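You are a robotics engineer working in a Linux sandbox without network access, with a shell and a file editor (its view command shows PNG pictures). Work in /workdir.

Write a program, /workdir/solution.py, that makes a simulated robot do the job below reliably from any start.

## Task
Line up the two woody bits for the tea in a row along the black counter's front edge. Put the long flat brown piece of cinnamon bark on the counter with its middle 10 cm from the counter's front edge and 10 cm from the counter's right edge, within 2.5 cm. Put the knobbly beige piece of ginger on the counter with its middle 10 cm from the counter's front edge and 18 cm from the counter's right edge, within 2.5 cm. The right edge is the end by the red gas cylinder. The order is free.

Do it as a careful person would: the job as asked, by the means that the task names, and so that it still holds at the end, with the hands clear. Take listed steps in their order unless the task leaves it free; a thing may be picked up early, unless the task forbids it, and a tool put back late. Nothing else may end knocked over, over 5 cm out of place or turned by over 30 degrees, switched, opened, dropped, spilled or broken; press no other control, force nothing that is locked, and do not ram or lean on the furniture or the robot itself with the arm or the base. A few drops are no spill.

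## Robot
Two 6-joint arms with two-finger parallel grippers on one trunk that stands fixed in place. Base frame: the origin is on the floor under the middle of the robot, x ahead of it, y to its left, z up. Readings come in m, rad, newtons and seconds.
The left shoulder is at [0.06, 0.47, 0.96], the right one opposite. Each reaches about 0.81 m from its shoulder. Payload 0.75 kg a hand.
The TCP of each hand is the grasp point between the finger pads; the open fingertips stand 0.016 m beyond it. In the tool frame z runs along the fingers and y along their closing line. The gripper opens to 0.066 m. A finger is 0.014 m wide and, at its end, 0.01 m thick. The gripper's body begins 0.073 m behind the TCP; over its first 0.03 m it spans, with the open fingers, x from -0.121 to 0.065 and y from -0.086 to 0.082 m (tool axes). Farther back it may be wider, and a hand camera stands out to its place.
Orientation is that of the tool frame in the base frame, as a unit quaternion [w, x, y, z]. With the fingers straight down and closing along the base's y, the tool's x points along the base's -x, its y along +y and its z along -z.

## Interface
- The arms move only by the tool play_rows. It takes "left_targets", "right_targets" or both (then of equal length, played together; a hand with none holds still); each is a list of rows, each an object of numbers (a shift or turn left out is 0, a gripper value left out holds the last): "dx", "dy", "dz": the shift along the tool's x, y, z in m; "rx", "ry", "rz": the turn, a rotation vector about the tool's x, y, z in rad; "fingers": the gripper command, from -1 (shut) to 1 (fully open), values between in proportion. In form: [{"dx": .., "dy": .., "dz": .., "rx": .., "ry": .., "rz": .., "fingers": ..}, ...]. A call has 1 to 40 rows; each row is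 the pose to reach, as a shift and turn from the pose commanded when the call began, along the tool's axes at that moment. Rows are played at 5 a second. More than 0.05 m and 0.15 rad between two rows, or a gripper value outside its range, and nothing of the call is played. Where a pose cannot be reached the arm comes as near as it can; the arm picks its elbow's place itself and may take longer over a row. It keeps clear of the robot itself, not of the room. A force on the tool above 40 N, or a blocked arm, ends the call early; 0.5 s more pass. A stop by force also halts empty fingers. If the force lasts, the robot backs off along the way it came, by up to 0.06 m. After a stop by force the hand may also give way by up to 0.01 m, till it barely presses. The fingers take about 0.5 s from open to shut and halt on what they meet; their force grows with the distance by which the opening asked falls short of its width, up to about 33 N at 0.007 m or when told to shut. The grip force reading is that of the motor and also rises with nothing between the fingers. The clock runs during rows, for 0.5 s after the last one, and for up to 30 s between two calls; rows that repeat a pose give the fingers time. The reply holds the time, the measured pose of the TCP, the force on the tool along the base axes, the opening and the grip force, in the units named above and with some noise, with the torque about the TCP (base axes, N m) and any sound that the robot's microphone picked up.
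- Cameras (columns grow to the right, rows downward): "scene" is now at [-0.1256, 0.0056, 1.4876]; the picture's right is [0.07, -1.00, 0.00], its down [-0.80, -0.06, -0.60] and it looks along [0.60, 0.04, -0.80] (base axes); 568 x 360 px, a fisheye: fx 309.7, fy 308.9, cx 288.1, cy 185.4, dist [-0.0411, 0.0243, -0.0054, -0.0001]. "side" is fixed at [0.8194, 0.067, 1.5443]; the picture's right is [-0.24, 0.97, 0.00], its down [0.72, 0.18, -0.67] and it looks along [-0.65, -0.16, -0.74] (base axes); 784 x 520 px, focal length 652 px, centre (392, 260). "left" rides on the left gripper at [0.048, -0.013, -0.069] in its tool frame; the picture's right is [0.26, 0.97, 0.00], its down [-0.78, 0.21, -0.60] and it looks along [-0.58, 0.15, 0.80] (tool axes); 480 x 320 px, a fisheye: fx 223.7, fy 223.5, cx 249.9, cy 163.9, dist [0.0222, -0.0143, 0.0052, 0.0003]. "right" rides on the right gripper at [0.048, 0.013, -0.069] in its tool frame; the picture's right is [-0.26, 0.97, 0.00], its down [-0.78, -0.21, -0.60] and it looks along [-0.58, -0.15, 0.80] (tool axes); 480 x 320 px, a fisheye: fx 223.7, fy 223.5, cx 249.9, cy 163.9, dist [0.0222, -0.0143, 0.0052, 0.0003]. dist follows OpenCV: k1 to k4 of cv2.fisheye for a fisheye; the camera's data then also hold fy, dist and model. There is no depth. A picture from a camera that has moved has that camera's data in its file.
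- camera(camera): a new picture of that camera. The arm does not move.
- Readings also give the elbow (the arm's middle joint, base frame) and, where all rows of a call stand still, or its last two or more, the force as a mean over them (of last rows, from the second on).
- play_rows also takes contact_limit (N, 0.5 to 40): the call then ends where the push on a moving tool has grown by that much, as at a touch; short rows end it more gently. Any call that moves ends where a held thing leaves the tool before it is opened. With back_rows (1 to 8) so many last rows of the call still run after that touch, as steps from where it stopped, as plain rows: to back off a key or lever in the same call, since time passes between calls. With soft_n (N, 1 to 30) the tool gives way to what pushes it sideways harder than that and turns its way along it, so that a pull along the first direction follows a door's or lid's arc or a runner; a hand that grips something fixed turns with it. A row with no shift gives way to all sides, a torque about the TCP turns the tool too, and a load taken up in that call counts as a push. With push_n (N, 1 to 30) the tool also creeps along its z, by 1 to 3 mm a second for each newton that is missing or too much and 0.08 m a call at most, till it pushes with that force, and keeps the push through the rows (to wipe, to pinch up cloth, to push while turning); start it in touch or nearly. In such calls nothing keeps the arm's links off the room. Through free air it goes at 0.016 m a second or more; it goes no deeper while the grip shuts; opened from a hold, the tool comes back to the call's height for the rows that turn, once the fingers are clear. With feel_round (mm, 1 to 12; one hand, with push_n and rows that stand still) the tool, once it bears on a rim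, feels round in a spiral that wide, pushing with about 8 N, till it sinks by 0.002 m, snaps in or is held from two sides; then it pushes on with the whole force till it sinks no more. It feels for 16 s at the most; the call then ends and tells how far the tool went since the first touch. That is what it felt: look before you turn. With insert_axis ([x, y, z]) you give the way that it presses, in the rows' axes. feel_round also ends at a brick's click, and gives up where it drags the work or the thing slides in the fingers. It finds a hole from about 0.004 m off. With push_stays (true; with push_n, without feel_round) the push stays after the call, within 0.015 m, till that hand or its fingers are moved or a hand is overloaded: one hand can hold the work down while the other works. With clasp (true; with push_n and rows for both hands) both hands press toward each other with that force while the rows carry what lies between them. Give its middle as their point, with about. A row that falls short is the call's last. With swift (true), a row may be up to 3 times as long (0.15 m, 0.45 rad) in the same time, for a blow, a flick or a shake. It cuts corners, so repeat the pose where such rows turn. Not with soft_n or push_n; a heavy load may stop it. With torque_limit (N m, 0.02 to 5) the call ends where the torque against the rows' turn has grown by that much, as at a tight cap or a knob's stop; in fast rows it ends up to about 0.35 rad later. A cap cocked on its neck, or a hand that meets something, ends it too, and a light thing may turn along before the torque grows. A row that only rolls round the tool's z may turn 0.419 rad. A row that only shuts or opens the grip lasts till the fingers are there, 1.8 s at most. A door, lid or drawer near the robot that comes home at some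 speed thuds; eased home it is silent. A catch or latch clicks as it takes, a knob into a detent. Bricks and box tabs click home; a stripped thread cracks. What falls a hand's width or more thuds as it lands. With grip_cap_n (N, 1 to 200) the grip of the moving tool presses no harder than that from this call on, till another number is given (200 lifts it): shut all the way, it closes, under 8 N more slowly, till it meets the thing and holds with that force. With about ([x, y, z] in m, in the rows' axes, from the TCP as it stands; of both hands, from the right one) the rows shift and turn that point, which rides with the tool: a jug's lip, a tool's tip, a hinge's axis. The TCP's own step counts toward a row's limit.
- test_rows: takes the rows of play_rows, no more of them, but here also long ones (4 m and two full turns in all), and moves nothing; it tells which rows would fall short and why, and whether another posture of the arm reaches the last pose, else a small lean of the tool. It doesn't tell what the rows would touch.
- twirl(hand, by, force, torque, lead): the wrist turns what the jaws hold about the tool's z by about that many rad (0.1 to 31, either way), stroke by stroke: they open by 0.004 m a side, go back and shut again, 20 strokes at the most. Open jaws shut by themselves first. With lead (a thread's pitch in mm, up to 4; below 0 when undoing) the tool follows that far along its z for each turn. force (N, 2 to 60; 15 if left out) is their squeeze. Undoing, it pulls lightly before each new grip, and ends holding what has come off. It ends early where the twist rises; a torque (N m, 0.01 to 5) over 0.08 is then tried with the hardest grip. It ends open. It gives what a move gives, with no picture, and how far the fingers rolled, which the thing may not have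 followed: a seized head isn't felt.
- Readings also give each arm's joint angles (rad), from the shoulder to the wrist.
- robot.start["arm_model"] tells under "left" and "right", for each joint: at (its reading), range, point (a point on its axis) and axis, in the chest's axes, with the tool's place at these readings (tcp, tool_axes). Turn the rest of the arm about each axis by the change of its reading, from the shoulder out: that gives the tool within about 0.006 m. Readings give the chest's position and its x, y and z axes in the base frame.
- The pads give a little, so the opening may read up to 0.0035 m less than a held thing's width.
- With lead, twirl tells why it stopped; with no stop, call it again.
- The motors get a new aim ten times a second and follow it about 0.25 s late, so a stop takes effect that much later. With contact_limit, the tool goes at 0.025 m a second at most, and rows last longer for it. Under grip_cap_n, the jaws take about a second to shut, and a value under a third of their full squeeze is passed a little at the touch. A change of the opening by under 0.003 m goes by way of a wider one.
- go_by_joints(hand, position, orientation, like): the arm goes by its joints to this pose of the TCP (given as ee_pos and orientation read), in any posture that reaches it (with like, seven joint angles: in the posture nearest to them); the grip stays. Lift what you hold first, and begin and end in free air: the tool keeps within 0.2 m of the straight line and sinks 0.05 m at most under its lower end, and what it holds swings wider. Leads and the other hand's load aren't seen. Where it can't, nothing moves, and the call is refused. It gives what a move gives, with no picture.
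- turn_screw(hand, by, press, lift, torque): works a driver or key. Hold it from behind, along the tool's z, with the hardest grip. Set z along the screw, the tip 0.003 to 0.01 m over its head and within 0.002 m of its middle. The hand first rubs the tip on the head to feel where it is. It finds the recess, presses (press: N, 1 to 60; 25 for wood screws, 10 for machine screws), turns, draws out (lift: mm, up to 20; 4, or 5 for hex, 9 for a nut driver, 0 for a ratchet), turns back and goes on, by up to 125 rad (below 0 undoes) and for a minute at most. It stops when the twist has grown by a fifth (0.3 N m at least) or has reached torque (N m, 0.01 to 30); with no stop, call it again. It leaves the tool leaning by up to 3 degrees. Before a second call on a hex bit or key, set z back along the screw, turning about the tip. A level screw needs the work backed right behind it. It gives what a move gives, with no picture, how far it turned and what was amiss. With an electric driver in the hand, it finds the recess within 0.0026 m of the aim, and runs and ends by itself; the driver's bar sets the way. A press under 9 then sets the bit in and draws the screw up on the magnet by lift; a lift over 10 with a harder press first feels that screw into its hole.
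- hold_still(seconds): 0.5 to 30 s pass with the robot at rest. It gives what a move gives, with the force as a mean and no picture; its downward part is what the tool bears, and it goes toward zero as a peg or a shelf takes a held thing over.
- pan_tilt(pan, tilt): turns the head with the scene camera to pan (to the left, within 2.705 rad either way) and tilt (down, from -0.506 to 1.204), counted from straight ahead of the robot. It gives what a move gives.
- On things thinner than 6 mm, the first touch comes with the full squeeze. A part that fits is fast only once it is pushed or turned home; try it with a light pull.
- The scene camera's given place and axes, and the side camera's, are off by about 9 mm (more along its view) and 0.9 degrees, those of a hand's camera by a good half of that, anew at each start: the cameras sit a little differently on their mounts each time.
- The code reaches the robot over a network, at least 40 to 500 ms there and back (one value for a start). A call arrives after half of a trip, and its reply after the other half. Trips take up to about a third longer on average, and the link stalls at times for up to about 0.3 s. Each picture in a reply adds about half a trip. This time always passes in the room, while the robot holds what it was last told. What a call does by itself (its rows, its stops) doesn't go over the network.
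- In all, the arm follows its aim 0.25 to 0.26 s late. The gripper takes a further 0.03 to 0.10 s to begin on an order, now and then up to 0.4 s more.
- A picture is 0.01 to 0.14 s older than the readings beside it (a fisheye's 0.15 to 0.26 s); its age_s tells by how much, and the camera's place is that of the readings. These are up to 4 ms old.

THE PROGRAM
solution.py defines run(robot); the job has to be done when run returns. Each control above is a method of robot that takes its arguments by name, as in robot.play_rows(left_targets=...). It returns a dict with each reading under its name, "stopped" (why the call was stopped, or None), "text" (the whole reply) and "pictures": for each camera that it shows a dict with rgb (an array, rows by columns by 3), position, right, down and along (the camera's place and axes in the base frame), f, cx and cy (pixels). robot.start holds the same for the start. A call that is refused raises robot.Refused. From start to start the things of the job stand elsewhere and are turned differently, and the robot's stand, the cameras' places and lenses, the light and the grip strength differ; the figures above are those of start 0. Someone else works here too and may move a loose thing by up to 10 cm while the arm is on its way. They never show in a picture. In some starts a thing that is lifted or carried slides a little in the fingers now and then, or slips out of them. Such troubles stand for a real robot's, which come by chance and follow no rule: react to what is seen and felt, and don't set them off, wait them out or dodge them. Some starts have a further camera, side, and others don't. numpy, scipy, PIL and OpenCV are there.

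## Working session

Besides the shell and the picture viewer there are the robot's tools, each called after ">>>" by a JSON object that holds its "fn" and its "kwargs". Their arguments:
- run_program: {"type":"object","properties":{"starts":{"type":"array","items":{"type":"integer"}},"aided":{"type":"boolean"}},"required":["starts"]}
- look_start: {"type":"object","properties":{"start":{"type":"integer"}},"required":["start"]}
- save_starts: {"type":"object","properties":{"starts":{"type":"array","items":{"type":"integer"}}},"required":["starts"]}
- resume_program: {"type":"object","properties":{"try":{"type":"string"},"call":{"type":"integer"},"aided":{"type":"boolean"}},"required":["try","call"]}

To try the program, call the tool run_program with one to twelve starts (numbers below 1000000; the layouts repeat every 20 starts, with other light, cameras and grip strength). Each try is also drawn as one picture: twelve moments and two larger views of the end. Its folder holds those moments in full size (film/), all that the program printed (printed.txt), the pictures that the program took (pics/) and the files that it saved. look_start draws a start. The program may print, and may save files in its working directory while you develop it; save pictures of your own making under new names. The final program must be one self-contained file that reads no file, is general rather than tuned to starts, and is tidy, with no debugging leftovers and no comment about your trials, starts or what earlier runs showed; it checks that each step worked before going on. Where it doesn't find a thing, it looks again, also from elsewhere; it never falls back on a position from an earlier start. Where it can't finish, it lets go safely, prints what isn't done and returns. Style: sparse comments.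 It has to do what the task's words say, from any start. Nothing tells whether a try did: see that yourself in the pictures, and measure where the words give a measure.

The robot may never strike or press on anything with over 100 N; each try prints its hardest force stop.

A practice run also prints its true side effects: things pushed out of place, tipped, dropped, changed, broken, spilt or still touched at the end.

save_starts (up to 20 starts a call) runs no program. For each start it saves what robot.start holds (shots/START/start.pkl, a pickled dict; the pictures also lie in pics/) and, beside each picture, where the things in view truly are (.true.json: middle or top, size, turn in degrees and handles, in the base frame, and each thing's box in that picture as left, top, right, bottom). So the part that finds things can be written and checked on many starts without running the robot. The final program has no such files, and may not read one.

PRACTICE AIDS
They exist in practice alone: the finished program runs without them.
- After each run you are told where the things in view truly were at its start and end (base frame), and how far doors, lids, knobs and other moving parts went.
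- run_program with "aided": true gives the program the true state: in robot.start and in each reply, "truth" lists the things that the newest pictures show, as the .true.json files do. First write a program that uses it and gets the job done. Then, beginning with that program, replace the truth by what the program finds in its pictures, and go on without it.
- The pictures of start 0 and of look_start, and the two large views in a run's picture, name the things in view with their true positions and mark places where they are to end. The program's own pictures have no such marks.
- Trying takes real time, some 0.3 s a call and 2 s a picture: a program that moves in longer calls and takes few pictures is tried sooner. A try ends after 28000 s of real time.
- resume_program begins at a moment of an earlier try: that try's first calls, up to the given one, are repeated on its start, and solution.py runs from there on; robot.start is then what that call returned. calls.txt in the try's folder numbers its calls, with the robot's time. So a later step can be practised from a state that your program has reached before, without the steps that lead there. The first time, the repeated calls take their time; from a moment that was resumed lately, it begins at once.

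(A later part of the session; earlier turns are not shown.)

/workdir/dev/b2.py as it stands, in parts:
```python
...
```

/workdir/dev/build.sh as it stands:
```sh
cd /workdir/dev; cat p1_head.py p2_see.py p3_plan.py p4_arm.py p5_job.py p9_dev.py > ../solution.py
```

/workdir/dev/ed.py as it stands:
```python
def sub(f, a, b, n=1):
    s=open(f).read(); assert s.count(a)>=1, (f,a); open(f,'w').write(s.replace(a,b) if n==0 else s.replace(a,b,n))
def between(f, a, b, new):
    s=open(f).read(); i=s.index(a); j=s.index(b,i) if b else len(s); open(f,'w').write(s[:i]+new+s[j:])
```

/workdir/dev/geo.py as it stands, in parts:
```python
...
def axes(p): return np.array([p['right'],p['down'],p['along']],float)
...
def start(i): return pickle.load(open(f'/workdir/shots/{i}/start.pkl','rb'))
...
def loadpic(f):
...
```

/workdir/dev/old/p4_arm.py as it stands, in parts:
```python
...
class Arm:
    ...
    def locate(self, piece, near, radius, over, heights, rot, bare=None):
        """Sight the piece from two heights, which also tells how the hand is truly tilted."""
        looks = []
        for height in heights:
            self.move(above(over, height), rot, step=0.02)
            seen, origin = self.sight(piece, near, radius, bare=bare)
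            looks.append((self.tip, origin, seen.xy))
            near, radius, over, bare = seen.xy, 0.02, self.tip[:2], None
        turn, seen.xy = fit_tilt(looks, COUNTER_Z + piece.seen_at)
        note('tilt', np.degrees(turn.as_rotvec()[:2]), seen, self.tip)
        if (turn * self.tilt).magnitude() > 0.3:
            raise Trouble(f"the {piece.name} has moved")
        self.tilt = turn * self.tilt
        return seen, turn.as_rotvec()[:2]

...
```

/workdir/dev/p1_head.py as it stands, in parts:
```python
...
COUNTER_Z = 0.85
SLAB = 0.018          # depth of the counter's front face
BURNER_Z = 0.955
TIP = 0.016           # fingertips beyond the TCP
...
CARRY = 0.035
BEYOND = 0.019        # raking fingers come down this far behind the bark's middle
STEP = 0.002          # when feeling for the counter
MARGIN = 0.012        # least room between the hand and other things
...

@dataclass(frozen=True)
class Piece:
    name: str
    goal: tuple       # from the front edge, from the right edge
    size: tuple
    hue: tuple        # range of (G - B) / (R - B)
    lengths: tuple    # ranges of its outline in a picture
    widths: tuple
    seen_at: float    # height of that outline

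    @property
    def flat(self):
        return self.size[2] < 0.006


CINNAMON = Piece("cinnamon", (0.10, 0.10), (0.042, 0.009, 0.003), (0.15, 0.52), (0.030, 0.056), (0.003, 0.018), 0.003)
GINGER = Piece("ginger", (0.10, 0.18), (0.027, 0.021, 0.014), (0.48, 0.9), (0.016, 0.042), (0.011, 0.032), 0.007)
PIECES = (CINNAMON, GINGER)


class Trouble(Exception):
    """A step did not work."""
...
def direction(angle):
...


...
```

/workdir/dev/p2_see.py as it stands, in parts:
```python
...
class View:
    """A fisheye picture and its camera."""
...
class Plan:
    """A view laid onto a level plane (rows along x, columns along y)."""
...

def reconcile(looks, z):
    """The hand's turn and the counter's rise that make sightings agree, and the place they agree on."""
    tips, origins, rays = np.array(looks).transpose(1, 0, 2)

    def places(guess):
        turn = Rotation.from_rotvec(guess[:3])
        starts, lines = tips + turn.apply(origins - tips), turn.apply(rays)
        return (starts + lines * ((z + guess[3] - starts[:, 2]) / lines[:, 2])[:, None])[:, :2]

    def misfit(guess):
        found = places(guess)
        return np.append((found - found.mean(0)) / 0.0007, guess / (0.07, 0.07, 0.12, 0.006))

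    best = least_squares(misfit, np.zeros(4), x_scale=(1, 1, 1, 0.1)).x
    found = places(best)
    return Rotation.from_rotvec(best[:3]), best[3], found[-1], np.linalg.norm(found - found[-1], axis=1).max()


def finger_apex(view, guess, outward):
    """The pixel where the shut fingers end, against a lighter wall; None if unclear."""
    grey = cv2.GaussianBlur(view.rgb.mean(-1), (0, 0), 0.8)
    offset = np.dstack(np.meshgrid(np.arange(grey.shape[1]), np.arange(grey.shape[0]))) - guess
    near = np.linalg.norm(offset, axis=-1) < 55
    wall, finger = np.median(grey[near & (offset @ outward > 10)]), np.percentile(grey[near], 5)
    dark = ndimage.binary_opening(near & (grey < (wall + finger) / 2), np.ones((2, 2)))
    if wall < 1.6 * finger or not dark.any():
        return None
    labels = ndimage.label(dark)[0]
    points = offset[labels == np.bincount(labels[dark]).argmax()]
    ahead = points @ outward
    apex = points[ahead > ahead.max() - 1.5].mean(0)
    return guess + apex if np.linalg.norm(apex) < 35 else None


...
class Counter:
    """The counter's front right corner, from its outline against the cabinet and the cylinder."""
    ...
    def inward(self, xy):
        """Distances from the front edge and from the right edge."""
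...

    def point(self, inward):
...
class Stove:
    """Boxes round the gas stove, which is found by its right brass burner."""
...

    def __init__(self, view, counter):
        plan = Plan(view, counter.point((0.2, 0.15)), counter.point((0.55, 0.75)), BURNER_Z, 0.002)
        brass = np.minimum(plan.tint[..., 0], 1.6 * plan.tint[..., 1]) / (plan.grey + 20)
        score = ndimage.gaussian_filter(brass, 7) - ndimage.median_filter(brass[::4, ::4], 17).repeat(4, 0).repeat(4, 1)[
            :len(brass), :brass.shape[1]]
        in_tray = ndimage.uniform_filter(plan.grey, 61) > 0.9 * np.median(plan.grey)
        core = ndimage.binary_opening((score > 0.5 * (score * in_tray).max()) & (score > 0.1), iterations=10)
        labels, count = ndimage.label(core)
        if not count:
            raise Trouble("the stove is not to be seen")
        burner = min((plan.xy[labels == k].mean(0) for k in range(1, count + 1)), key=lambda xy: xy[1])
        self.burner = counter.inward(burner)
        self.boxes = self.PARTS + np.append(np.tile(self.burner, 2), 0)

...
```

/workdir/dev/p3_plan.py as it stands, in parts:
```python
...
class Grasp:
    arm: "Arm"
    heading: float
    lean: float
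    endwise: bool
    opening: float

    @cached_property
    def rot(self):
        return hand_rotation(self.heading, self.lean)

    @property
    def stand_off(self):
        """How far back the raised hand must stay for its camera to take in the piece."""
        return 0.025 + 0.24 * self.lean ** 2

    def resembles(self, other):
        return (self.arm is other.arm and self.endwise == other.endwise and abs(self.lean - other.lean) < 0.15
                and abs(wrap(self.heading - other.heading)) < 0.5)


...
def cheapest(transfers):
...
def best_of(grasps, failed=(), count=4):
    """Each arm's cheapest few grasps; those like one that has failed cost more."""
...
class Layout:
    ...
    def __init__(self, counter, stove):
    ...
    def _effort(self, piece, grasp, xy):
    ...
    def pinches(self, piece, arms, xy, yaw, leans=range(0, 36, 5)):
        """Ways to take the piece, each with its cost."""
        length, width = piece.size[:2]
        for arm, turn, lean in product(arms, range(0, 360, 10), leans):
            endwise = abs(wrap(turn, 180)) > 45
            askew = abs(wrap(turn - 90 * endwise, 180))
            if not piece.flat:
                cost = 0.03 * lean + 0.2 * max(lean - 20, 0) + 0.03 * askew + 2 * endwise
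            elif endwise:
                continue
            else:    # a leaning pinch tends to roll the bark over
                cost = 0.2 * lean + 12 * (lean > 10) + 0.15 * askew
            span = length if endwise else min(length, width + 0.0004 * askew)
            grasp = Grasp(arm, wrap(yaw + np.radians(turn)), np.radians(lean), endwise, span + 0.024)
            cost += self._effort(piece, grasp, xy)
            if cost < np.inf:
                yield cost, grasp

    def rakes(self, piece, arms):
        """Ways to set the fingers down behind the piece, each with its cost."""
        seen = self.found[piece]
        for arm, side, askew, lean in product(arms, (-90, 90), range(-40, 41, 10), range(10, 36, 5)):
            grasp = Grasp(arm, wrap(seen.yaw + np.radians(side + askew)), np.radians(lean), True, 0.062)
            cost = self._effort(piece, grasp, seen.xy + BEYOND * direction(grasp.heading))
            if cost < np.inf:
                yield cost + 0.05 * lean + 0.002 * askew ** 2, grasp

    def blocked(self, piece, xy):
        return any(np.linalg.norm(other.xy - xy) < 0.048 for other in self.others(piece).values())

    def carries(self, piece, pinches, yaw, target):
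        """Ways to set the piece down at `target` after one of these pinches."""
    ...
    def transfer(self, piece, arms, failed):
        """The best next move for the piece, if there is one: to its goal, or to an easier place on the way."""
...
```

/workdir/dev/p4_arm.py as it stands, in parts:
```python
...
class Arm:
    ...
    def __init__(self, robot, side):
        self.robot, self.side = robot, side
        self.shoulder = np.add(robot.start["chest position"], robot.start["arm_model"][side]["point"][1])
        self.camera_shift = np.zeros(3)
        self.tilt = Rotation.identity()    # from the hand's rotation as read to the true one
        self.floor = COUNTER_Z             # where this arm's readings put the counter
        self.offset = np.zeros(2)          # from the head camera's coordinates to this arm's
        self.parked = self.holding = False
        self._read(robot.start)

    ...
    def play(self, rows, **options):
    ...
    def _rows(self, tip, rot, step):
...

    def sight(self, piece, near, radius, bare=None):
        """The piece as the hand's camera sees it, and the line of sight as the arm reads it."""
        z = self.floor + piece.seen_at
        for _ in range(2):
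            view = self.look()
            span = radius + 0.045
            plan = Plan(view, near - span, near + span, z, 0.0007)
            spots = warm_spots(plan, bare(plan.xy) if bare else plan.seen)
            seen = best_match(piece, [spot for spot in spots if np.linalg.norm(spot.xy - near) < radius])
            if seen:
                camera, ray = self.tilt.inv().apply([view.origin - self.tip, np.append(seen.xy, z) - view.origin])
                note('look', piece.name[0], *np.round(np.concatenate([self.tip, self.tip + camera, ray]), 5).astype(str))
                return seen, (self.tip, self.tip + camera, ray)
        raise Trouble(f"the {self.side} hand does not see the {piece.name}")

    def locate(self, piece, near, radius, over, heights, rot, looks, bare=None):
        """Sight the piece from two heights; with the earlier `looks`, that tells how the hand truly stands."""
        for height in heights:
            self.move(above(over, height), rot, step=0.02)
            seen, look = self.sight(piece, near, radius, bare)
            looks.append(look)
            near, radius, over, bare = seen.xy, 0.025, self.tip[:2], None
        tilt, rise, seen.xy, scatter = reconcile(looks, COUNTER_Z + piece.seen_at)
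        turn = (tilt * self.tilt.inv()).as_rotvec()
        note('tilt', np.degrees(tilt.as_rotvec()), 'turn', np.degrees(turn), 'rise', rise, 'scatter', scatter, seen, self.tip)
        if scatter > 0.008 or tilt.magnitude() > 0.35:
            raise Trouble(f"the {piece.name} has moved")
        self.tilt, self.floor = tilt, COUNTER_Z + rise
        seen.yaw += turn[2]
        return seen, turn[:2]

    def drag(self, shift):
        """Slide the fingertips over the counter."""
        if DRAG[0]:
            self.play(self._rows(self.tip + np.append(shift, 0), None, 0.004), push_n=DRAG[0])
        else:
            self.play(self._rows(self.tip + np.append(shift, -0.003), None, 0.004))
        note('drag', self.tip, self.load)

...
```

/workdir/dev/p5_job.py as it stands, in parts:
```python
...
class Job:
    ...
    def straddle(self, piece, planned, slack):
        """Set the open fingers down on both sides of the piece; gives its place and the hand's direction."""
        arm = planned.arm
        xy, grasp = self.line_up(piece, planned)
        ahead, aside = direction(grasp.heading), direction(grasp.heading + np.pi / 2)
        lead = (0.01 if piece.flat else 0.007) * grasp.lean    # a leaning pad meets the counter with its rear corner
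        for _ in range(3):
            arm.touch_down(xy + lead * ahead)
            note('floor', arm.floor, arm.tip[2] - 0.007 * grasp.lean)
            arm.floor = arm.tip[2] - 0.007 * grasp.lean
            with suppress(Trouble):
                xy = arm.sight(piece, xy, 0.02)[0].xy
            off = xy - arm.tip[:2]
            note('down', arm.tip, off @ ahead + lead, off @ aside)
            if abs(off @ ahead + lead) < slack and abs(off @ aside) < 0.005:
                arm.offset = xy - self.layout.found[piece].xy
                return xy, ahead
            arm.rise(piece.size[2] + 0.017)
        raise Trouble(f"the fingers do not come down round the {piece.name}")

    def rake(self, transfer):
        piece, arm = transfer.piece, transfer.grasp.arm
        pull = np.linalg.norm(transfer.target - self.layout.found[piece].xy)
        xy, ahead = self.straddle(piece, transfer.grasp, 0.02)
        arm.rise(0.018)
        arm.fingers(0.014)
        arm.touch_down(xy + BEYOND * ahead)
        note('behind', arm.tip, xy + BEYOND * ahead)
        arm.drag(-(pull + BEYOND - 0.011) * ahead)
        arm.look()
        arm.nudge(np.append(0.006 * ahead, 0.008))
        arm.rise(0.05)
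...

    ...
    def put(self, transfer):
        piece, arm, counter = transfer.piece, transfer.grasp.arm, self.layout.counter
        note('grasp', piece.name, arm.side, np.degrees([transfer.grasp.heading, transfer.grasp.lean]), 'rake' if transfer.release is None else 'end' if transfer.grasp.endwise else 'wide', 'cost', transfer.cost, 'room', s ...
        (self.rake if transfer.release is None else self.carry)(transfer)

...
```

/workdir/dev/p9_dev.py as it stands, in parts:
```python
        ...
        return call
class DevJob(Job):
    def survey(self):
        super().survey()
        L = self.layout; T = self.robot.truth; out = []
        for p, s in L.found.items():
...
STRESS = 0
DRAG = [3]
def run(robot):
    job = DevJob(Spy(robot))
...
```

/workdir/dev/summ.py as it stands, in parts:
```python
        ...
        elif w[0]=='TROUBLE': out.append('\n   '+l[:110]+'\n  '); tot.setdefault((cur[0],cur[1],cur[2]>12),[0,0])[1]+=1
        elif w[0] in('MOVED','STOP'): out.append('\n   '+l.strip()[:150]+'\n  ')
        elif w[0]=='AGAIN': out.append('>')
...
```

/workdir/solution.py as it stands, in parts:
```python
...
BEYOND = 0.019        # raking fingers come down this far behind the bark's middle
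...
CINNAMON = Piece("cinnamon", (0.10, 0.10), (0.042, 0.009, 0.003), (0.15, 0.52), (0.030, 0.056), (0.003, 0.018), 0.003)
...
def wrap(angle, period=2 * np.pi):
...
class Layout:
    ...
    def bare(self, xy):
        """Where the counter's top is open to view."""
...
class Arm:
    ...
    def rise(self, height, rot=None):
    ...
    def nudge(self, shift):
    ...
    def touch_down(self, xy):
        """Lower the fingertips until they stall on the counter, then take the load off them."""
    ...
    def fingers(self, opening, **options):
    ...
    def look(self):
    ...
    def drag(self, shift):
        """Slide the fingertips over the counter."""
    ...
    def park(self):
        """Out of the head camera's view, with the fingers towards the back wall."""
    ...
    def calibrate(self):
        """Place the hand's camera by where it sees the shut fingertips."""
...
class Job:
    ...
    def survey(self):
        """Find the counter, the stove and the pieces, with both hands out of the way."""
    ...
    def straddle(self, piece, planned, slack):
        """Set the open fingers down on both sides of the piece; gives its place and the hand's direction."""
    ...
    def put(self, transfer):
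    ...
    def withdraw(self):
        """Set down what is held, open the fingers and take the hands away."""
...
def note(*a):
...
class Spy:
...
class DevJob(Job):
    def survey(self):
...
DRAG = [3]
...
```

View /workdir/out/show.png

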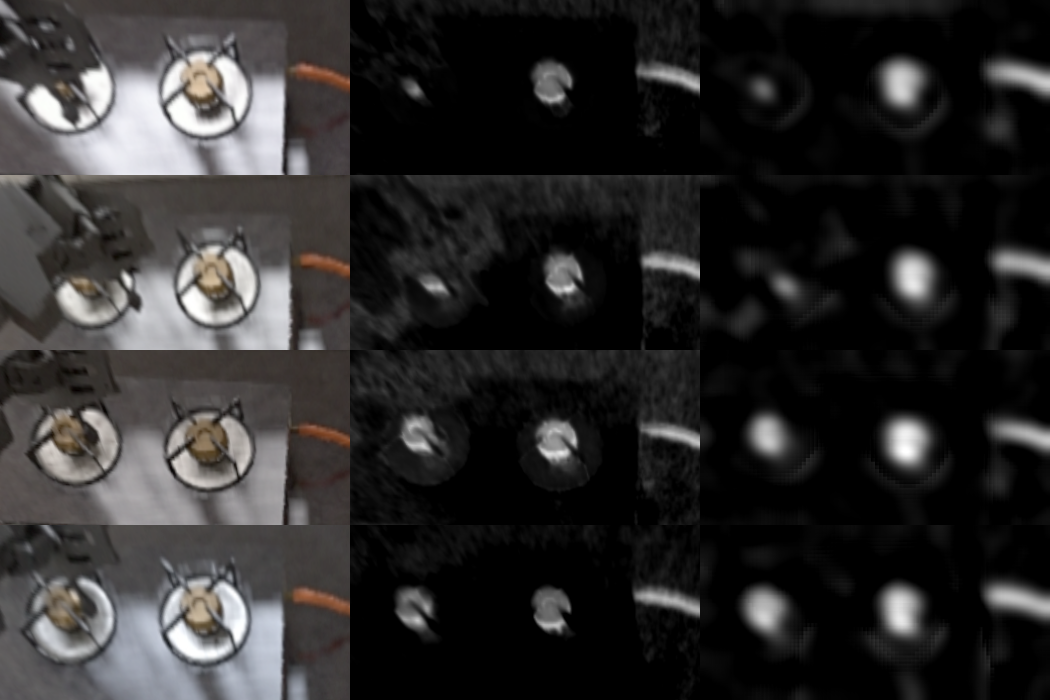

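```bash
cd /workdir/dev; python - <<'EOF'
from ed import *
between('p2_see.py','        plan = Plan(view, counter.point((0.2, 0.15))','        self.burner =','''        plan = Plan(view, counter.point((0.2, 0.15)), counter.point((0.55, 0.75)), BURNER_Z, 0.002)
        brass = ndimage.gaussian_filter((plan.tint[..., 1] - 0.2 * plan.tint[..., 0]) / (plan.grey + 20), 3)
        discs, ground = (cv2.morphologyEx(brass, cv2.MORPH_OPEN, cv2.getStructuringElement(cv2.MORPH_ELLIPSE, (size, size)))
                         for size in (19, 45))
        score = discs - ground
        labels, count = ndimage.label(score > max(0.6 * score.max(), 0.04))
        if not count:
            raise Trouble("the stove is not to be seen")
        burner = min((plan.xy[labels == k].mean(0) for k in range(1, count + 1)), key=itemgetter(1))
        self.dbg = score, plan
''')
sub('p1_head.py','BURNER_Z = 0.955','BURNER_Z = 0.95')
EOF
sh build.sh; cat > b4.py <<'EOF'
import sys,re; sys.path.insert(0,'/workdir')
from geo import *
import solution as S
out=[]
for d in sorted(glob.glob('/workdir/runs/01*')):
    for f in sorted(glob.glob(d+'/pics/*_scene.png'))[1:3]:
        v=S.View(loadpic(f)); C=S.Counter(v); st=S.Stove(v,C); sc,pl=st.dbg
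        inw=C.inward(pl.xy); dist=np.linalg.norm(inw-(0.365,0.429),axis=-1)
        out.append([*(st.burner-(0.365,0.429))*1e3, sc[dist<0.04].max(), sc[(dist>0.07)&(inw[...,1]<0.6)].max()/sc[dist<0.04].max(), sc[inw[...,1]>0.6].max()/sc[dist<0.04].max()])
out=np.array(out); print(len(out)); print(np.round([out.mean(0),out.std(0),out.min(0),out.max(0)],3))
EOF
python b4.py
```

```text
68
[[  0.297   7.417   0.107   0.335   0.498]
 [ 12.01    9.456   0.012   0.088   0.215]
 [-43.417 -17.181   0.084   0.194   0.127]
 [ 19.172  28.357   0.142   0.543   0.905]]
```

```bash
cd /workdir/dev; python - <<'EOF'
from ed import *
between('p2_see.py','        labels, count = ndimage.label(score >','        self.burner =','''        if score.max() < 0.04:
            raise Trouble("the stove is not to be seen")
        burner = plan.xy.reshape(-1, 2)[score.argmax()]
        twin = np.linalg.norm(plan.xy - burner + 0.27 * counter.axes[1], axis=-1) < 0.04
        if (score * twin).max() > 0.5 * score.max():
            burner = plan.xy[twin].mean(0)
        for _ in range(3):
            near = np.linalg.norm(plan.xy - burner, axis=-1) < 0.04
            burner = np.average(plan.xy[near], 0, np.maximum(brass - ground, 0)[near] ** 2)
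        self.dbg = score, plan
''')
EOF
sh build.sh; sed -i 's/^out=np.array(out);/print(np.round(np.array(out)[::2,:2]).tolist()); out=np.array(out);/' b4.py; python b4.py
```

```text
[[-9.0, 10.0], [-8.0, 11.0], [0.0, 20.0], [-17.0, 7.0], [1.0, 15.0], [-7.0, 11.0], [-10.0, 25.0], [-10.0, 9.0], [-19.0, -5.0], [-23.0, -9.0], [-1.0, 17.0], [2.0, 15.0], [-16.0, 4.0], [-9.0, 13.0], [-9.0, 4.0], [9.0, 18.0], [-10.0, 6.0], [-7.0, 10.0], [-12.0, 6.0], [3.0, 17.0], [0.0, 18.0], [-9.0, 3.0], [-6.0, 8.0], [-28.0, -3.0], [-16.0, 11.0], [-8.0, 16.0], [-15.0, 2.0], [-5.0, 9.0], [-10.0, 9.0], [1.0, 15.0], [-10.0, 6.0], [-17.0, 8.0], [-25.0, -5.0], [-14.0, 4.0]]
68
[[ -9.13    8.947   0.107   0.335   0.498]
 [  8.321   7.683   0.012   0.088   0.215]
 [-28.317  -9.247   0.084   0.194   0.127]
 [ 10.093  26.337   0.142   0.543   0.905]]
```

```bash
cd /workdir/dev; python - <<'EOF'
from ed import *
between('p2_see.py','    PARTS = ','    def __init__(self, view, counter)','''    PARTS = np.array([[-0.176, -0.176, 0.185, 0.435, 0.945],    # body: x, y from; x, y to; top
                      [-0.187, -0.011, -0.165, 0.034, 0.925],   # knobs
                      [-0.180, 0.259, -0.155, 0.304, 0.925],
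                      [-0.090, -0.100, 0.115, 0.365, 0.975]])   # pan supports

''')
sub('p2_see.py','        self.dbg = score, plan\n','')
sub('p3_plan.py','12 * (lean > 10) + 0.15 * askew','12 * (lean > 10) + 0.1 * askew + 0.01 * askew ** 2')
EOF
cat > x2.py <<'EOF'

def run(robot):
    job = DevJob(Spy(robot)); job.robot.job = job
    for arm in job.arms:
        arm.park(); arm.calibrate()
    job.survey()
    T = job.robot.truth
    def state():
        t = [v for k, v in T.items() if k.startswith('cinnamon')][0]; return np.array(t['centre']), t['yaw'], t['tilt']
    trials = [('press', 25, 0), ('rake', 15, 0), ('press', 20, 3), ('rake', 10, 0), ('press', 25, 0), ('rake', 15, 3)]
    piece = CINNAMON
    for mode, lean, push in trials:
        for _ in range(2):
            L = job.layout
            if piece not in L.found: return
            seen = L.found[piece]; home = L.counter.point((0.14, 0.16))
            ways = L.carries(piece, best_of(L.pinches(piece, job.arms[:1], seen.xy, seen.yaw)), seen.yaw, home)
            t = cheapest([replace(w, cost=w.cost + 5 * abs(wrap(w.yaw - np.radians(110), np.pi))) for w in ways])
            try: job.put(t); job.survey(); break
            except Trouble as tr: note('TROUBLE', tr); job.withdraw(); job.survey()
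        L = job.layout; arm = job.arms[0]; seen = L.found[piece]
        g = Grasp(arm, wrap(seen.yaw + np.pi / 2, np.pi), np.radians(lean), True, 0.062)
        res = 'ok'; DRAG[0] = push; a = state(); b = a; o = 0
        try:
            xy, ahead = job.straddle(piece, g, 0.02)
            arm.rise(0.018)
            arm.fingers(0.012)
            floor = arm.floor
            beyond = BEYOND if mode == 'rake' else 0.007 * np.cos(g.lean)
            arm.touch_down(xy + beyond * ahead)
            o = (arm.tip[:2] - xy) @ ahead - beyond; h = arm.tip[2] - 0.007 * g.lean - floor
            arm.look(); b = state(); t0 = arm.tip
            arm.drag(-(0.05 + (0.008 if mode == 'rake' else 0)) * ahead)
            arm.look(); load = arm.load; went = (t0 - arm.tip)[:2] @ ahead
            arm.nudge(np.append(0.006 * ahead * (mode == 'rake'), 0.008))
            arm.rise(0.05)
        except Trouble as tr: res = str(tr)[-30:]
        job.withdraw(); job.survey()
        c = state()
        note('TRIAL', mode, lean, push, res, f'land {o*1e3:.1f} h {h*1e3:.1f} kick {(b[0]-a[0])[:2]@ahead*1e3:.0f} went {went*1e3:.0f} bark {-(c[0]-a[0])[:2]@ahead*1e3:.0f} load {load:.0f} yaw {wrap(c[1]-a[1],180):.0f} tilt {a[2]}>{b[2]}>{c[2]}')
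EOF
sh build.sh; cat x2.py >> ../solution.py
```

```text
(no output)
```

>>> {"fn": "run_program", "kwargs": {"starts": [34,39,28,54], "aided": true}}

```text
start 34: the program ran to its end; ended at 977 s after 724 calls; force stops 0; side effects: none; picture: runs/016_start34/film.png
truly, at the start (base frame, m): cinnamon bark piece middle [0.295, -0.024, 0.852], turned -70.0 degrees; right counter end top [0.4, -0.07, 0.85], turned -90.0 degrees; ginger piece middle [0.365, -0.144, 0.857], turned 157.0 degrees; right burner knob middle [0.387, 0.247, 0.906], turned to 0.0 degrees (shut 0.0, open 165.0); right pan support middle [0.565, 0.229, 0.953], turned -92.0 degrees; gas stove middle [0.559, 0.356, 0.906], turned -92.0 degrees
truly, at the end (base frame, m): cinnamon bark piece middle [0.295, -0.054, 0.852], turned -77.0 degrees; right counter end top [0.4, -0.07, 0.85], turned -90.0 degrees; ginger piece middle [0.365, -0.144, 0.857], turned 157.0 degrees; right pan support middle [0.565, 0.229, 0.953], turned -92.0 degrees; gas stove middle [0.559, 0.356, 0.906], turned -92.0 degrees; right burner knob middle [0.387, 0.247, 0.906], turned to 0.0 degrees (shut 0.0, open 165.0); left pan support middle [0.573, 0.499, 0.953], turned -92.0 degrees; left burner knob middle [0.395, 0.516, 0.906], turned to 0.0 degrees (shut 0.0, open 165.0); gas hose middle [0.679, -0.239, 0.743]
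truly, parts that move: right burner knob turns from 0 (shut) to 165 (open) degrees: 0 at the start, 0 to 0 on the way, 0 at the end; left burner knob turns from 0 (shut) to 165 (open) degrees: 0 at the start, 0 to 0 on the way, 0 at the end; right pantry cupboard door turns from 0 (shut) to 108 (open) degrees: 0 at the start, 0 to 0 on the way, 0 at the end

start 39: the program ran to its end; ended at 873 s after 700 calls; force stops 0; side effects: none; picture: runs/016_start39/film.png
truly, at the start (base frame, m): cinnamon bark piece middle [0.292, -0.016, 0.852], turned -70.0 degrees; right counter end top [0.4, -0.07, 0.85], turned -90.0 degrees; ginger piece middle [0.386, -0.157, 0.857], turned -40.0 degrees; right burner knob middle [0.387, 0.247, 0.906], turned to 0.0 degrees (shut 0.0, open 165.0); right pan support middle [0.565, 0.229, 0.953], turned -92.0 degrees; gas stove middle [0.559, 0.356, 0.906], turned -92.0 degrees
truly, at the end (base frame, m): cinnamon bark piece middle [0.295, -0.051, 0.852], turned -80.0 degrees; right counter end top [0.4, -0.07, 0.85], turned -90.0 degrees; ginger piece middle [0.386, -0.157, 0.857], turned -40.0 degrees; right pan support middle [0.565, 0.229, 0.953], turned -92.0 degrees; gas stove middle [0.559, 0.356, 0.906], turned -92.0 degrees; right burner knob middle [0.387, 0.247, 0.906], turned to 0.0 degrees (shut 0.0, open 165.0); left pan support middle [0.573, 0.499, 0.953], turned -92.0 degrees; left burner knob middle [0.395, 0.516, 0.906], turned to 0.0 degrees (shut 0.0, open 165.0); gas hose middle [0.679, -0.239, 0.743]; marble pestle middle [0.385, 0.69, 0.865], turned -134.0 degrees
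truly, parts that move: right burner knob turns from 0 (shut) to 165 (open) degrees: 0 at the start, 0 to 0 on the way, 0 at the end; left burner knob turns from 0 (shut) to 165 (open) degrees: 0 at the start, 0 to 0 on the way, 0 at the end; right pantry cupboard door turns from 0 (shut) to 108 (open) degrees: 0 at the start, 0 to 0 on the way, 0 at the end

start 28: the program ran to its end; ended at 872 s after 771 calls; force stops 0; side effects: none; picture: runs/016_start28/film.png
truly, at the start (base frame, m): cinnamon bark piece middle [0.263, 0.014, 0.852], turned -70.0 degrees; right counter end top [0.4, -0.07, 0.85], turned -90.0 degrees; ginger piece middle [0.377, -0.106, 0.857], turned 90.0 degrees; right burner knob middle [0.387, 0.247, 0.906], turned to 0.0 degrees (shut 0.0, open 165.0); right pan support middle [0.565, 0.229, 0.953], turned -92.0 degrees; gas stove middle [0.559, 0.356, 0.906], turned -92.0 degrees; left burner knob middle [0.395, 0.517, 0.906], turned to 0.0 degrees (shut 0.0, open 165.0)
truly, at the end (base frame, m): cinnamon bark piece middle [0.298, -0.056, 0.852], turned -68.0 degrees; right counter end top [0.4, -0.07, 0.85], turned -90.0 degrees; ginger piece middle [0.377, -0.106, 0.857], turned 90.0 degrees; right pan support middle [0.565, 0.229, 0.953], turned -92.0 degrees; gas stove middle [0.559, 0.356, 0.906], turned -92.0 degrees; right burner knob middle [0.387, 0.247, 0.906], turned to 0.0 degrees (shut 0.0, open 165.0); left pan support middle [0.573, 0.499, 0.953], turned -92.0 degrees; left burner knob middle [0.395, 0.517, 0.906], turned to 0.0 degrees (shut 0.0, open 165.0); gas hose middle [0.679, -0.238, 0.743]; marble pestle middle [0.385, 0.69, 0.865], turned -134.0 degrees
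truly, parts that move: right burner knob turns from 0 (shut) to 165 (open) degrees: 0 at the start, 0 to 0 on the way, 0 at the end; left burner knob turns from 0 (shut) to 165 (open) degrees: 0 at the start, 0 to 0 on the way, 0 at the end; right pantry cupboard door turns from 0 (shut) to 108 (open) degrees: 0 at the start, 0 to 0 on the way, 0 at the end

start 54: the program ran to its end; ended at 846 s after 739 calls; force stops 0; side effects: none; picture: runs/016_start54/film.png
truly, at the start (base frame, m): cinnamon bark piece middle [0.295, -0.024, 0.852], turned -70.0 degrees; right counter end top [0.4, -0.07, 0.85], turned -90.0 degrees; ginger piece middle [0.365, -0.144, 0.857], turned 157.0 degrees; right burner knob middle [0.387, 0.247, 0.906], turned to 0.0 degrees (shut 0.0, open 165.0); right pan support middle [0.565, 0.229, 0.953], turned -92.0 degrees; gas stove middle [0.559, 0.356, 0.906], turned -92.0 degrees
truly, at the end (base frame, m): cinnamon bark piece middle [0.302, -0.041, 0.852], turned -74.0 degrees; right counter end top [0.4, -0.07, 0.85], turned -90.0 degrees; ginger piece middle [0.365, -0.144, 0.857], turned 157.0 degrees; right pan support middle [0.565, 0.229, 0.953], turned -92.0 degrees; gas stove middle [0.559, 0.356, 0.906], turned -92.0 degrees; right burner knob middle [0.387, 0.247, 0.906], turned to 0.0 degrees (shut 0.0, open 165.0); left pan support middle [0.573, 0.499, 0.953], turned -92.0 degrees; left burner knob middle [0.395, 0.516, 0.906], turned to 0.0 degrees (shut 0.0, open 165.0); gas hose middle [0.679, -0.239, 0.743]; marble pestle middle [0.385, 0.69, 0.865], turned -134.0 degrees
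truly, parts that move: right burner knob turns from 0 (shut) to 165 (open) degrees: 0 at the start, 0 to 0 on the way, 0 at the end; left burner knob turns from 0 (shut) to 165 (open) degrees: 0 at the start, 0 to 0 on the way, 0 at the end; right pantry cupboard door turns from 0 (shut) to 108 (open) degrees: 0 at the start, 0 to 0 on the way, 0 at the end
```

```bash
cd /workdir/runs; grep -h -E '^(TRIAL|TROUBLE)' 016_*/notes.txt | sort | cut -c1-150; cd ../dev; python summ.py 016 | tail -1
```

```text
TRIAL press 20 3 ok land 1.5 h 2.2 kick 0 went 35 bark 44 load 12 yaw -2 tilt 180>180>180
TRIAL press 20 3 ok land 1.9 h 2.2 kick 2 went 25 bark -3 load 11 yaw -2 tilt 0>1>0
TRIAL press 20 3 ok land 2.2 h 1.9 kick 2 went 34 bark 46 load 13 yaw 4 tilt 180>180>180
TRIAL press 20 3 ok land 2.2 h 2.6 kick 0 went 37 bark 45 load 11 yaw 0 tilt 180>180>180
TRIAL press 25 0 ok land 1.1 h -1.2 kick -13 went 36 bark 60 load 6 yaw 3 tilt 0>0>0
TRIAL press 25 0 ok land 1.4 h -0.2 kick -4 went 41 bark 57 load 7 yaw 2 tilt 0>0>0
TRIAL press 25 0 ok land 1.8 h -0.7 kick -3 went 39 bark 57 load 7 yaw 3 tilt 180>180>180
TRIAL press 25 0 ok land 2.2 h 2.5 kick 3 went 44 bark 46 load 6 yaw -3 tilt 180>180>180
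TRIAL press 25 0 ok land 2.6 h -0.7 kick -5 went 42 bark 58 load 8 yaw 17 tilt 0>0>180
TRIAL press 25 0 ok land 2.9 h 2.0 kick 2 went 42 bark 50 load 10 yaw 6 tilt 180>180>180
TRIAL press 25 0 ok land 3.3 h 2.6 kick 1 went 44 bark 49 load 8 yaw 0 tilt 180>180>180
TRIAL press 25 0 ok land 4.0 h 1.7 kick 2 went 42 bark 50 load 11 yaw 3 tilt 0>0>0
TRIAL rake 10 0 ok land -0.0 h -0.5 kick 0 went 43 bark 56 load 8 yaw -1 tilt 0>0>180
TRIAL rake 10 0 ok land -0.1 h 0.2 kick 0 went 47 bark 62 load 8 yaw -36 tilt 180>180>180
TRIAL rake 10 0 ok land 0.1 h -0.2 kick 0 went 46 bark 51 load 9 yaw -4 tilt 180>180>180
TRIAL rake 10 0 ok land 1.5 h -0.7 kick 0 went 46 bark 46 load 8 yaw -5 tilt 180>180>180
TRIAL rake 15 0 ok land -0.2 h -0.3 kick 0 went 46 bark 45 load 8 yaw 3 tilt 180>180>180
TRIAL rake 15 0 ok land 0.3 h -0.6 kick 0 went 44 bark 56 load 9 yaw -3 tilt 0>0>180
TRIAL rake 15 0 ok land 0.5 h -0.6 kick 0 went 44 bark 46 load 9 yaw 1 tilt 0>0>0
TRIAL rake 15 0 ok land 0.7 h -0.3 kick 0 went 48 bark 47 load 9 yaw 1 tilt 0>0>180
TRIAL rake 15 3 ok land 0.2 h -0.2 kick 0 went 31 bark 39 load 13 yaw 5 tilt 180>180>180
TRIAL rake 15 3 ok land 0.4 h -0.5 kick 0 went 42 bark 44 load 11 yaw 2 tilt 180>180>180
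TRIAL rake 15 3 ok land 0.5 h 0.5 kick 0 went 38 bark 43 load 13 yaw -3 tilt 180>180>180
TRIAL rake 15 3 ok land 0.6 h -0.3 kick 0 went 35 bark 47 load 13 yaw -4 tilt 180>180>180
{('c', 'wide', False): [24, 0]}
```

```bash
cd /workdir/dev; python - <<'EOF'
from ed import *
sub('p1_head.py','''BEYOND = 0.019        # raking fingers come down this far behind the bark's middle
''','')
between('p3_plan.py','    endwise: bool','    @cached_property','''    askew: float    # off square to the piece
    opening: float

''')
between('p3_plan.py','    def resembles','@dataclass\nclass Transfer','''    @property
    def beyond(self):
        """How far behind the bark's middle raking fingers come down."""
        return 0.018 + 0.015 * np.tan(self.askew)

    def resembles(self, other):
        return self.arm is other.arm and abs(self.lean - other.lean) < 0.15 and abs(wrap(self.heading - other.heading)) < 0.5


''')
sub('p3_plan.py','np.radians(lean), endwise, span + 0.024)','np.radians(lean), np.radians(askew), span + 0.024)')
sub('p3_plan.py','0.03 * askew + 2 * endwise','0.06 * askew + 2.5 * endwise')
between('p3_plan.py','        for arm, side, askew, lean in','    def blocked','''        for arm, side, askew, lean in product(arms, (-90, 90), range(-30, 31, 10), range(5, 36, 5)):
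            heading = wrap(seen.yaw + np.radians(side + askew))
            grasp = Grasp(arm, heading, np.radians(lean), np.radians(abs(askew)), 0.062)
            cost = self._effort(piece, grasp, seen.xy + grasp.beyond * direction(heading))
            if cost < np.inf:
                yield cost + 0.04 * lean + 0.12 * max(lean - 10, 0) + 0.003 * askew ** 2, grasp

''')
between('p4_arm.py','        if DRAG[0]:',"        note('drag'",'''        self.play(self._rows(self.tip + np.append(shift, -0.003), None, 0.004))
''')
between('p5_job.py','        arm.touch_down(xy + BEYOND',"        arm.nudge(np.append(0.006",'''        arm.touch_down(xy + transfer.grasp.beyond * ahead)
        note('behind', arm.tip, xy + transfer.grasp.beyond * ahead)
        arm.drag(-(pull + 0.008) * ahead)
''')
sub('p5_job.py',"'end' if transfer.grasp.endwise else 'wide'","'wide'")
sub('p9_dev.py','\nDRAG = [3]','')
EOF
sh build.sh; python b2.py; python - <<'EOF'
import glob,re,numpy as np
F=[];D=[];SC=[];T=[]
for f in glob.glob('/workdir/runs/01[56]*/notes.txt'):
    lean=0;first=False
    for l in open(f):
        w=l.split()
        if w[0]=='tilt': SC.append(float(re.search(r'scatter (\S+)',l)[1])); first=True; T.append(np.array(re.match(r'tilt \[(.*?)\]',l)[1].split(),float))
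        if w[0]=='floor' and first: F.append((float(w[1])-float(w[2]),0.85-float(w[2])))
        if w[0]=='down' and first: D.append((float(w[-2]),float(w[-1]))); first=False
F=np.array(F)*1e3;D=np.array(D)*1e3
print('floor fit/nominal err',F.mean(0),F.std(0)); print('down',D.mean(0),D.std(0),np.abs(D).max(0)); print('scatter',np.percentile(SC,[50,90,100])); print(np.mean(T,0),np.std(T,0),np.abs(T).max(0))
EOF
```

```text
 0 | c [0.153 0.24 ] [RAKE l h20 l20 c5.9 r32 >[0.068 0.209]][r h110 l0 c0.7 r46] 4.7s| g [0.197 0.029] [r h3 l0 c0.5 r74] 0.4s
 1 | c [0.139 0.335] [RAKE l h10 l25 c8.8 r37 >[0.065 0.322]][l h-80 l0 c2.7 r36] 2.1s| g [0.211 0.171] [r h39 l20 c4.1 r28] 2.1s
 2 | c [0.054 0.39 ] [l h-70 l0 c2.5 r44] 0.2s| g [0.183 0.205] [l h25 l20 c2.0 r18] 0.5s
 3 | c [0.072 0.22 ] [r h110 l0 c1.5 r40] 0.3s| g [0.161 0.161] [r h-2 l20 c1.6 r21] 0.5s
 4 | c [0.133 0.227] [RAKE l h20 l10 c5.8 r30 >[0.077 0.206]][l h-70 l0 c2.5 r40] 5.2s| g [0.169 0.046] [r h111 l10 c1.0 r47] 0.5s
 5 | c [0.081 0.325] [l h-70 l10 c2.9 r23] 0.4s| g [0.175 0.187] [r h75 l20 c1.0 r46] 0.5s
 6 | c [0.071 0.42 ] [l h-70 l0 c2.8 r23] 0.2s| g [0.182 0.197] [r h75 l20 c1.8 r43] 0.4s
 7 | c [0.136 0.341] [RAKE l h0 l15 c9.5 r31 >[0.076 0.341]][l h-90 l10 c4.2 r30] 1.8s| g [0.159 0.145] [l h-11 l20 c2.3 r22] 0.4s
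 8 | c [0.063 0.214] [r h110 l0 c0.9 r50] 0.3s| g [0.177 0.094] [r h90 l0 c0.4 r35] 0.4s
 9 | c [0.091 0.319] [l h-70 l10 c3.2 r13] 1.5s| g [0.222 0.058] [r h109 l10 c1.0 r80] 0.4s
10 | c [0.126 0.253] [RAKE l h20 l10 c7.2 r29 >[0.07  0.232]][l h-70 l10 c3.8 r37] 5.0s| g [0.192 0.018] [r h92 l15 c1.0 r74] 0.3s
11 | c [0.094 0.361] [l h-70 l10 c5.1 r10] 1.1s| g [0.149 0.066] [r h7 l10 c1.3 r24] 0.5s
12 | c [0.108 0.232] [RAKE l h20 l5 c4.1 r25 >[0.066 0.217]][r h110 l0 c1.1 r47] 3.3s| g [0.224 0.089] [r h-4 l0 c0.6 r79] 0.4s
13 | c [0.132 0.377] [RAKE l h10 l20 c11.4 r36 >[0.058 0.364]][l h-80 l0 c4.7 r43 >[0.07 0.2 ]][r h100 l5 c1.7 r44] 2.6s| g [0.161 0.142] [r h-19 l20 c2.3 r24] 0.4s
14 | c [0.095 0.176] [r h110 l0 c0.5 r33] 0.3s| g [0.165 0.056] [r h-23 l0 c0.8 r55] 0.4s
15 | c [0.097 0.333] [RAKE l h20 l10 c5.6 r35 >[0.069 0.323]][l h-70 l0 c2.5 r29] 1.7s| g [0.225 0.129] [l h-65 l20 c2.1 r21] 0.4s
16 | c [0.121 0.233] [RAKE l h20 l5 c5.5 r25 >[0.079 0.218]][l h-70 l0 c2.5 r34] 3.6s| g [0.175 0.08 ] [r h-2 l10 c1.2 r50] 0.5s
17 | c [0.085 0.412] [l h-70 l10 c3.1 r19] 1.1s| g [0.196 0.223] [r h82 l30 c6.0 r27] 1.6s
18 | c [0.106 0.27 ] [RAKE l h20 l5 c5.4 r25 >[0.064 0.255]][l h-70 l0 c2.5 r35] 2.8s| g [0.193 0.082] [r h25 l10 c0.8 r51] 0.4s
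19 | c [0.092 0.184] [r h110 l0 c0.5 r34] 0.3s| g [0.186 0.043] [r h140 l0 c0.9 r71] 0.2s
floor fit/nominal err [-1.23571429 -1.74571429] [3.21900764 2.28920983]
down [-1.44714286 -0.24571429] [3.53814808 1.05555479] [14.5  4.6]
scatter [0.0003 0.0008 0.0011]
[-0.58550857  0.99351714  0.391435  ] [2.38904051 2.85636326 1.96851581] [6.3691 7.1189 6.1453]
```

```bash
cd /workdir/dev; cat > b5.py <<'EOF'
import glob,re,numpy as np
from scipy.optimize import least_squares
from scipy.spatial.transform import Rotation as R
A=[]
for f in glob.glob('/workdir/runs/01[5-9]*/notes.txt')+glob.glob('/workdir/runs/02*/notes.txt'):
    cur=[];fl=None
    for l in open(f):
        w=l.split()
        if w[0] in('survey','grasp'): cur=[];fl=None
        elif w[0]=='look': cur.append(np.array(w[2:],float).reshape(3,3)); k=w[1]
        elif w[0]=='floor' and fl is None: fl=float(w[2]); n=len(cur)
        elif w[0]=='down' and cur is not None and fl and len(cur)==n+1 and n==5: A.append((np.array(cur),fl,.003 if k=='c' else .007)); n=-5
def places(L,g,z):
    t=R.from_rotvec(g[:3]); s=L[:,0]+t.apply(L[:,1]-L[:,0]); r=t.apply(L[:,2]); return (s+r*((z+g[3]-s[:,2])/r[:,2])[:,None])[:,:2]
print(len(A))
for sig,pr,c in [(.0007,.006,0),(.0007,.003,.0017),(.0007,.002,.0017),(.0007,.001,.0017),(.0007,.0001,.0017),(.0004,.002,.0017),(.0012,.002,.0017)]:
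    E=[]
    for L,fl,h in A:
        def m(g):
            p=places(L[:4],g,.85+c+h); return np.append((p-p.mean(0))/sig,g/(.07,.07,.12,pr))
        g=least_squares(m,np.zeros(4),x_scale=(1,1,1,.1)).x
        p=places(L[:5],g,.85+c+h); q=places(L[5:],np.append(g[:3],0),fl+h)[0]
        a=(L[5,0]-L[5,1])[:2]; lean=np.linalg.norm(a)>.068; a/=np.linalg.norm(a)
        E.append([(p[4]-q)@a*1e3,(p[3]-q)@a*1e3,(.85+c+g[3]-fl)*1e3,lean])
    E=np.array(E); k=E[:,3]>0
    print(sig,pr,c,'level',np.round(E[~k,:3].mean(0),1),np.round(E[~k,:3].std(0),1),'lean',k.sum(),np.round(E[k,:3].mean(0),1),np.round(E[k,:3].std(0),1),np.round(np.abs(E[:,0]).max(),1))
EOF
python b5.py
```

```text
70
0.0007 0.006 0 level [ 0.5  0.4 -1. ] [1.9 2.  2.4] lean 27 [ 1.5  1.2 -1.6] [4.9 4.5 4.2] 14.0
0.0007 0.003 0.0017 level [-0.3 -0.5  0.4] [1.5 1.7 2. ] lean 27 [ 1.   0.5 -1.1] [3.7 3.4 2.9] 11.4
0.0007 0.002 0.0017 level [-0.4 -0.5  0.5] [1.5 1.6 2. ] lean 27 [ 1.   0.4 -1. ] [3.1 2.8 2.4] 9.6
0.0007 0.001 0.0017 level [-0.5 -0.6  0.6] [1.4 1.6 2. ] lean 27 [ 1.   0.2 -1. ] [2.8 2.2 2.1] 7.5
0.0007 0.0001 0.0017 level [-0.5 -0.6  0.6] [1.4 1.5 2.1] lean 27 [ 1.1  0.2 -1.1] [2.8 2.1 2.2] 6.6
0.0004 0.002 0.0017 level [-0.3 -0.4  0.3] [1.6 1.7 2. ] lean 27 [ 1.   0.6 -1.1] [3.9 3.6 3.2] 12.0
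0.0012 0.002 0.0017 level [-0.4 -0.6  0.6] [1.5 1.6 2. ] lean 27 [ 1.   0.3 -1. ] [2.8 2.4 2.1] 7.8
```

```bash
cd /workdir/dev; python - <<'EOF'
from ed import *
between('p2_see.py','def reconcile','def finger_apex','''def reconcile(looks, z):
    """The turn of the hand that best makes its sightings agree, and where they then meet the plane."""
    tips, origins, rays = np.array(looks).transpose(1, 0, 2)

    def places(angles):
        turn = Rotation.from_rotvec(angles)
        starts, lines = tips + turn.apply(origins - tips), turn.apply(rays)
        return (starts + lines * ((z - starts[:, 2]) / lines[:, 2])[:, None])[:, :2]

    def misfit(angles):
        found = places(angles)
        return np.append((found - found.mean(0)) / 0.0007, angles / (0.07, 0.07, 0.12))

    angles = least_squares(misfit, np.zeros(3)).x
    return Rotation.from_rotvec(angles), places(angles)


''')
sub('p1_head.py','SLAB = ','FLOOR = 0.852         # the counter by the arms\' readings\nSLAB = ')
between('p4_arm.py','        self.floor = COUNTER_Z ','        self.offset = np','')
sub('p4_arm.py','def sight(self, piece, near, radius, bare=None)','def sight(self, piece, near, radius, floor=FLOOR, bare=None)')
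sub('p4_arm.py','z = self.floor + piece.seen_at','z = floor + piece.seen_at')
sub('p4_arm.py','self.sight(piece, near, radius, bare)','self.sight(piece, near, radius, bare=bare)')
between('p4_arm.py','        tilt, rise, seen.xy','        return seen, turn[:2]','''        tilt, places = reconcile(looks, FLOOR + piece.seen_at)
        note('tilt', np.degrees(tilt.as_rotvec()), 'scatter', np.ptp(places, axis=0).max(), places[-1], seen, self.tip)
        if np.ptp(places, axis=0).max() > 0.008 or tilt.magnitude() > 0.35:
            raise Trouble(f"the {piece.name} has moved")
        turn, self.tilt = (tilt * self.tilt.inv()).as_rotvec(), tilt
        seen.xy, seen.yaw = places[-1], seen.yaw + turn[2]
''')
between('p5_job.py',"            note('floor'","            off = xy - arm.tip",'''            note('floor', FLOOR, arm.tip[2] - 0.007 * grasp.lean)
            with suppress(Trouble):
                xy = arm.sight(piece, xy, 0.02, floor=arm.tip[2] - 0.007 * grasp.lean)[0].xy
''')
sub('p9_dev.py','class DevJob(Job):\n    def survey(self):\n        super().survey()\n','''FAKE = 0
class DevJob(Job):
    surveys = 0
    def overlook(self, pan, tilt):
        layout = super().overlook(pan, tilt)
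        if FAKE:
            rng = np.random.default_rng(int(abs(self.robot.start['right_ee_pos'][0]) * 1e5) + self.surveys)
            if self.surveys == 0:
                for p in PIECES:
                    if p in layout.found:
                        for _ in range(30):
                            xy = layout.found[p].xy + rng.uniform(0.03, 0.1) * direction(rng.uniform(0, 6.28))
                            if layout.bare(xy + 0.03) and layout.bare(xy - 0.04): break
                        note('FAKE', p.name, xy - layout.found[p].xy); layout.found[p].xy = xy
            elif self.surveys == 1:
                layout.found.clear()
        return layout
    def survey(self):
        super().survey()
        self.surveys += 1
''')
sub('summ.py',"elif w[0] in('MOVED','STOP')","elif w[0]=='MOVED' and out and 'cRr' in ''.join(out[-1:]).replace('L','R'): out[-1]+='~'+w[-1]\n        elif w[0] in('MOVED','STOP','FAKE')")
EOF
sh build.sh; sed -i 's/^FAKE = 0/FAKE = 1/' ../solution.py
```

```text
(no output)
```

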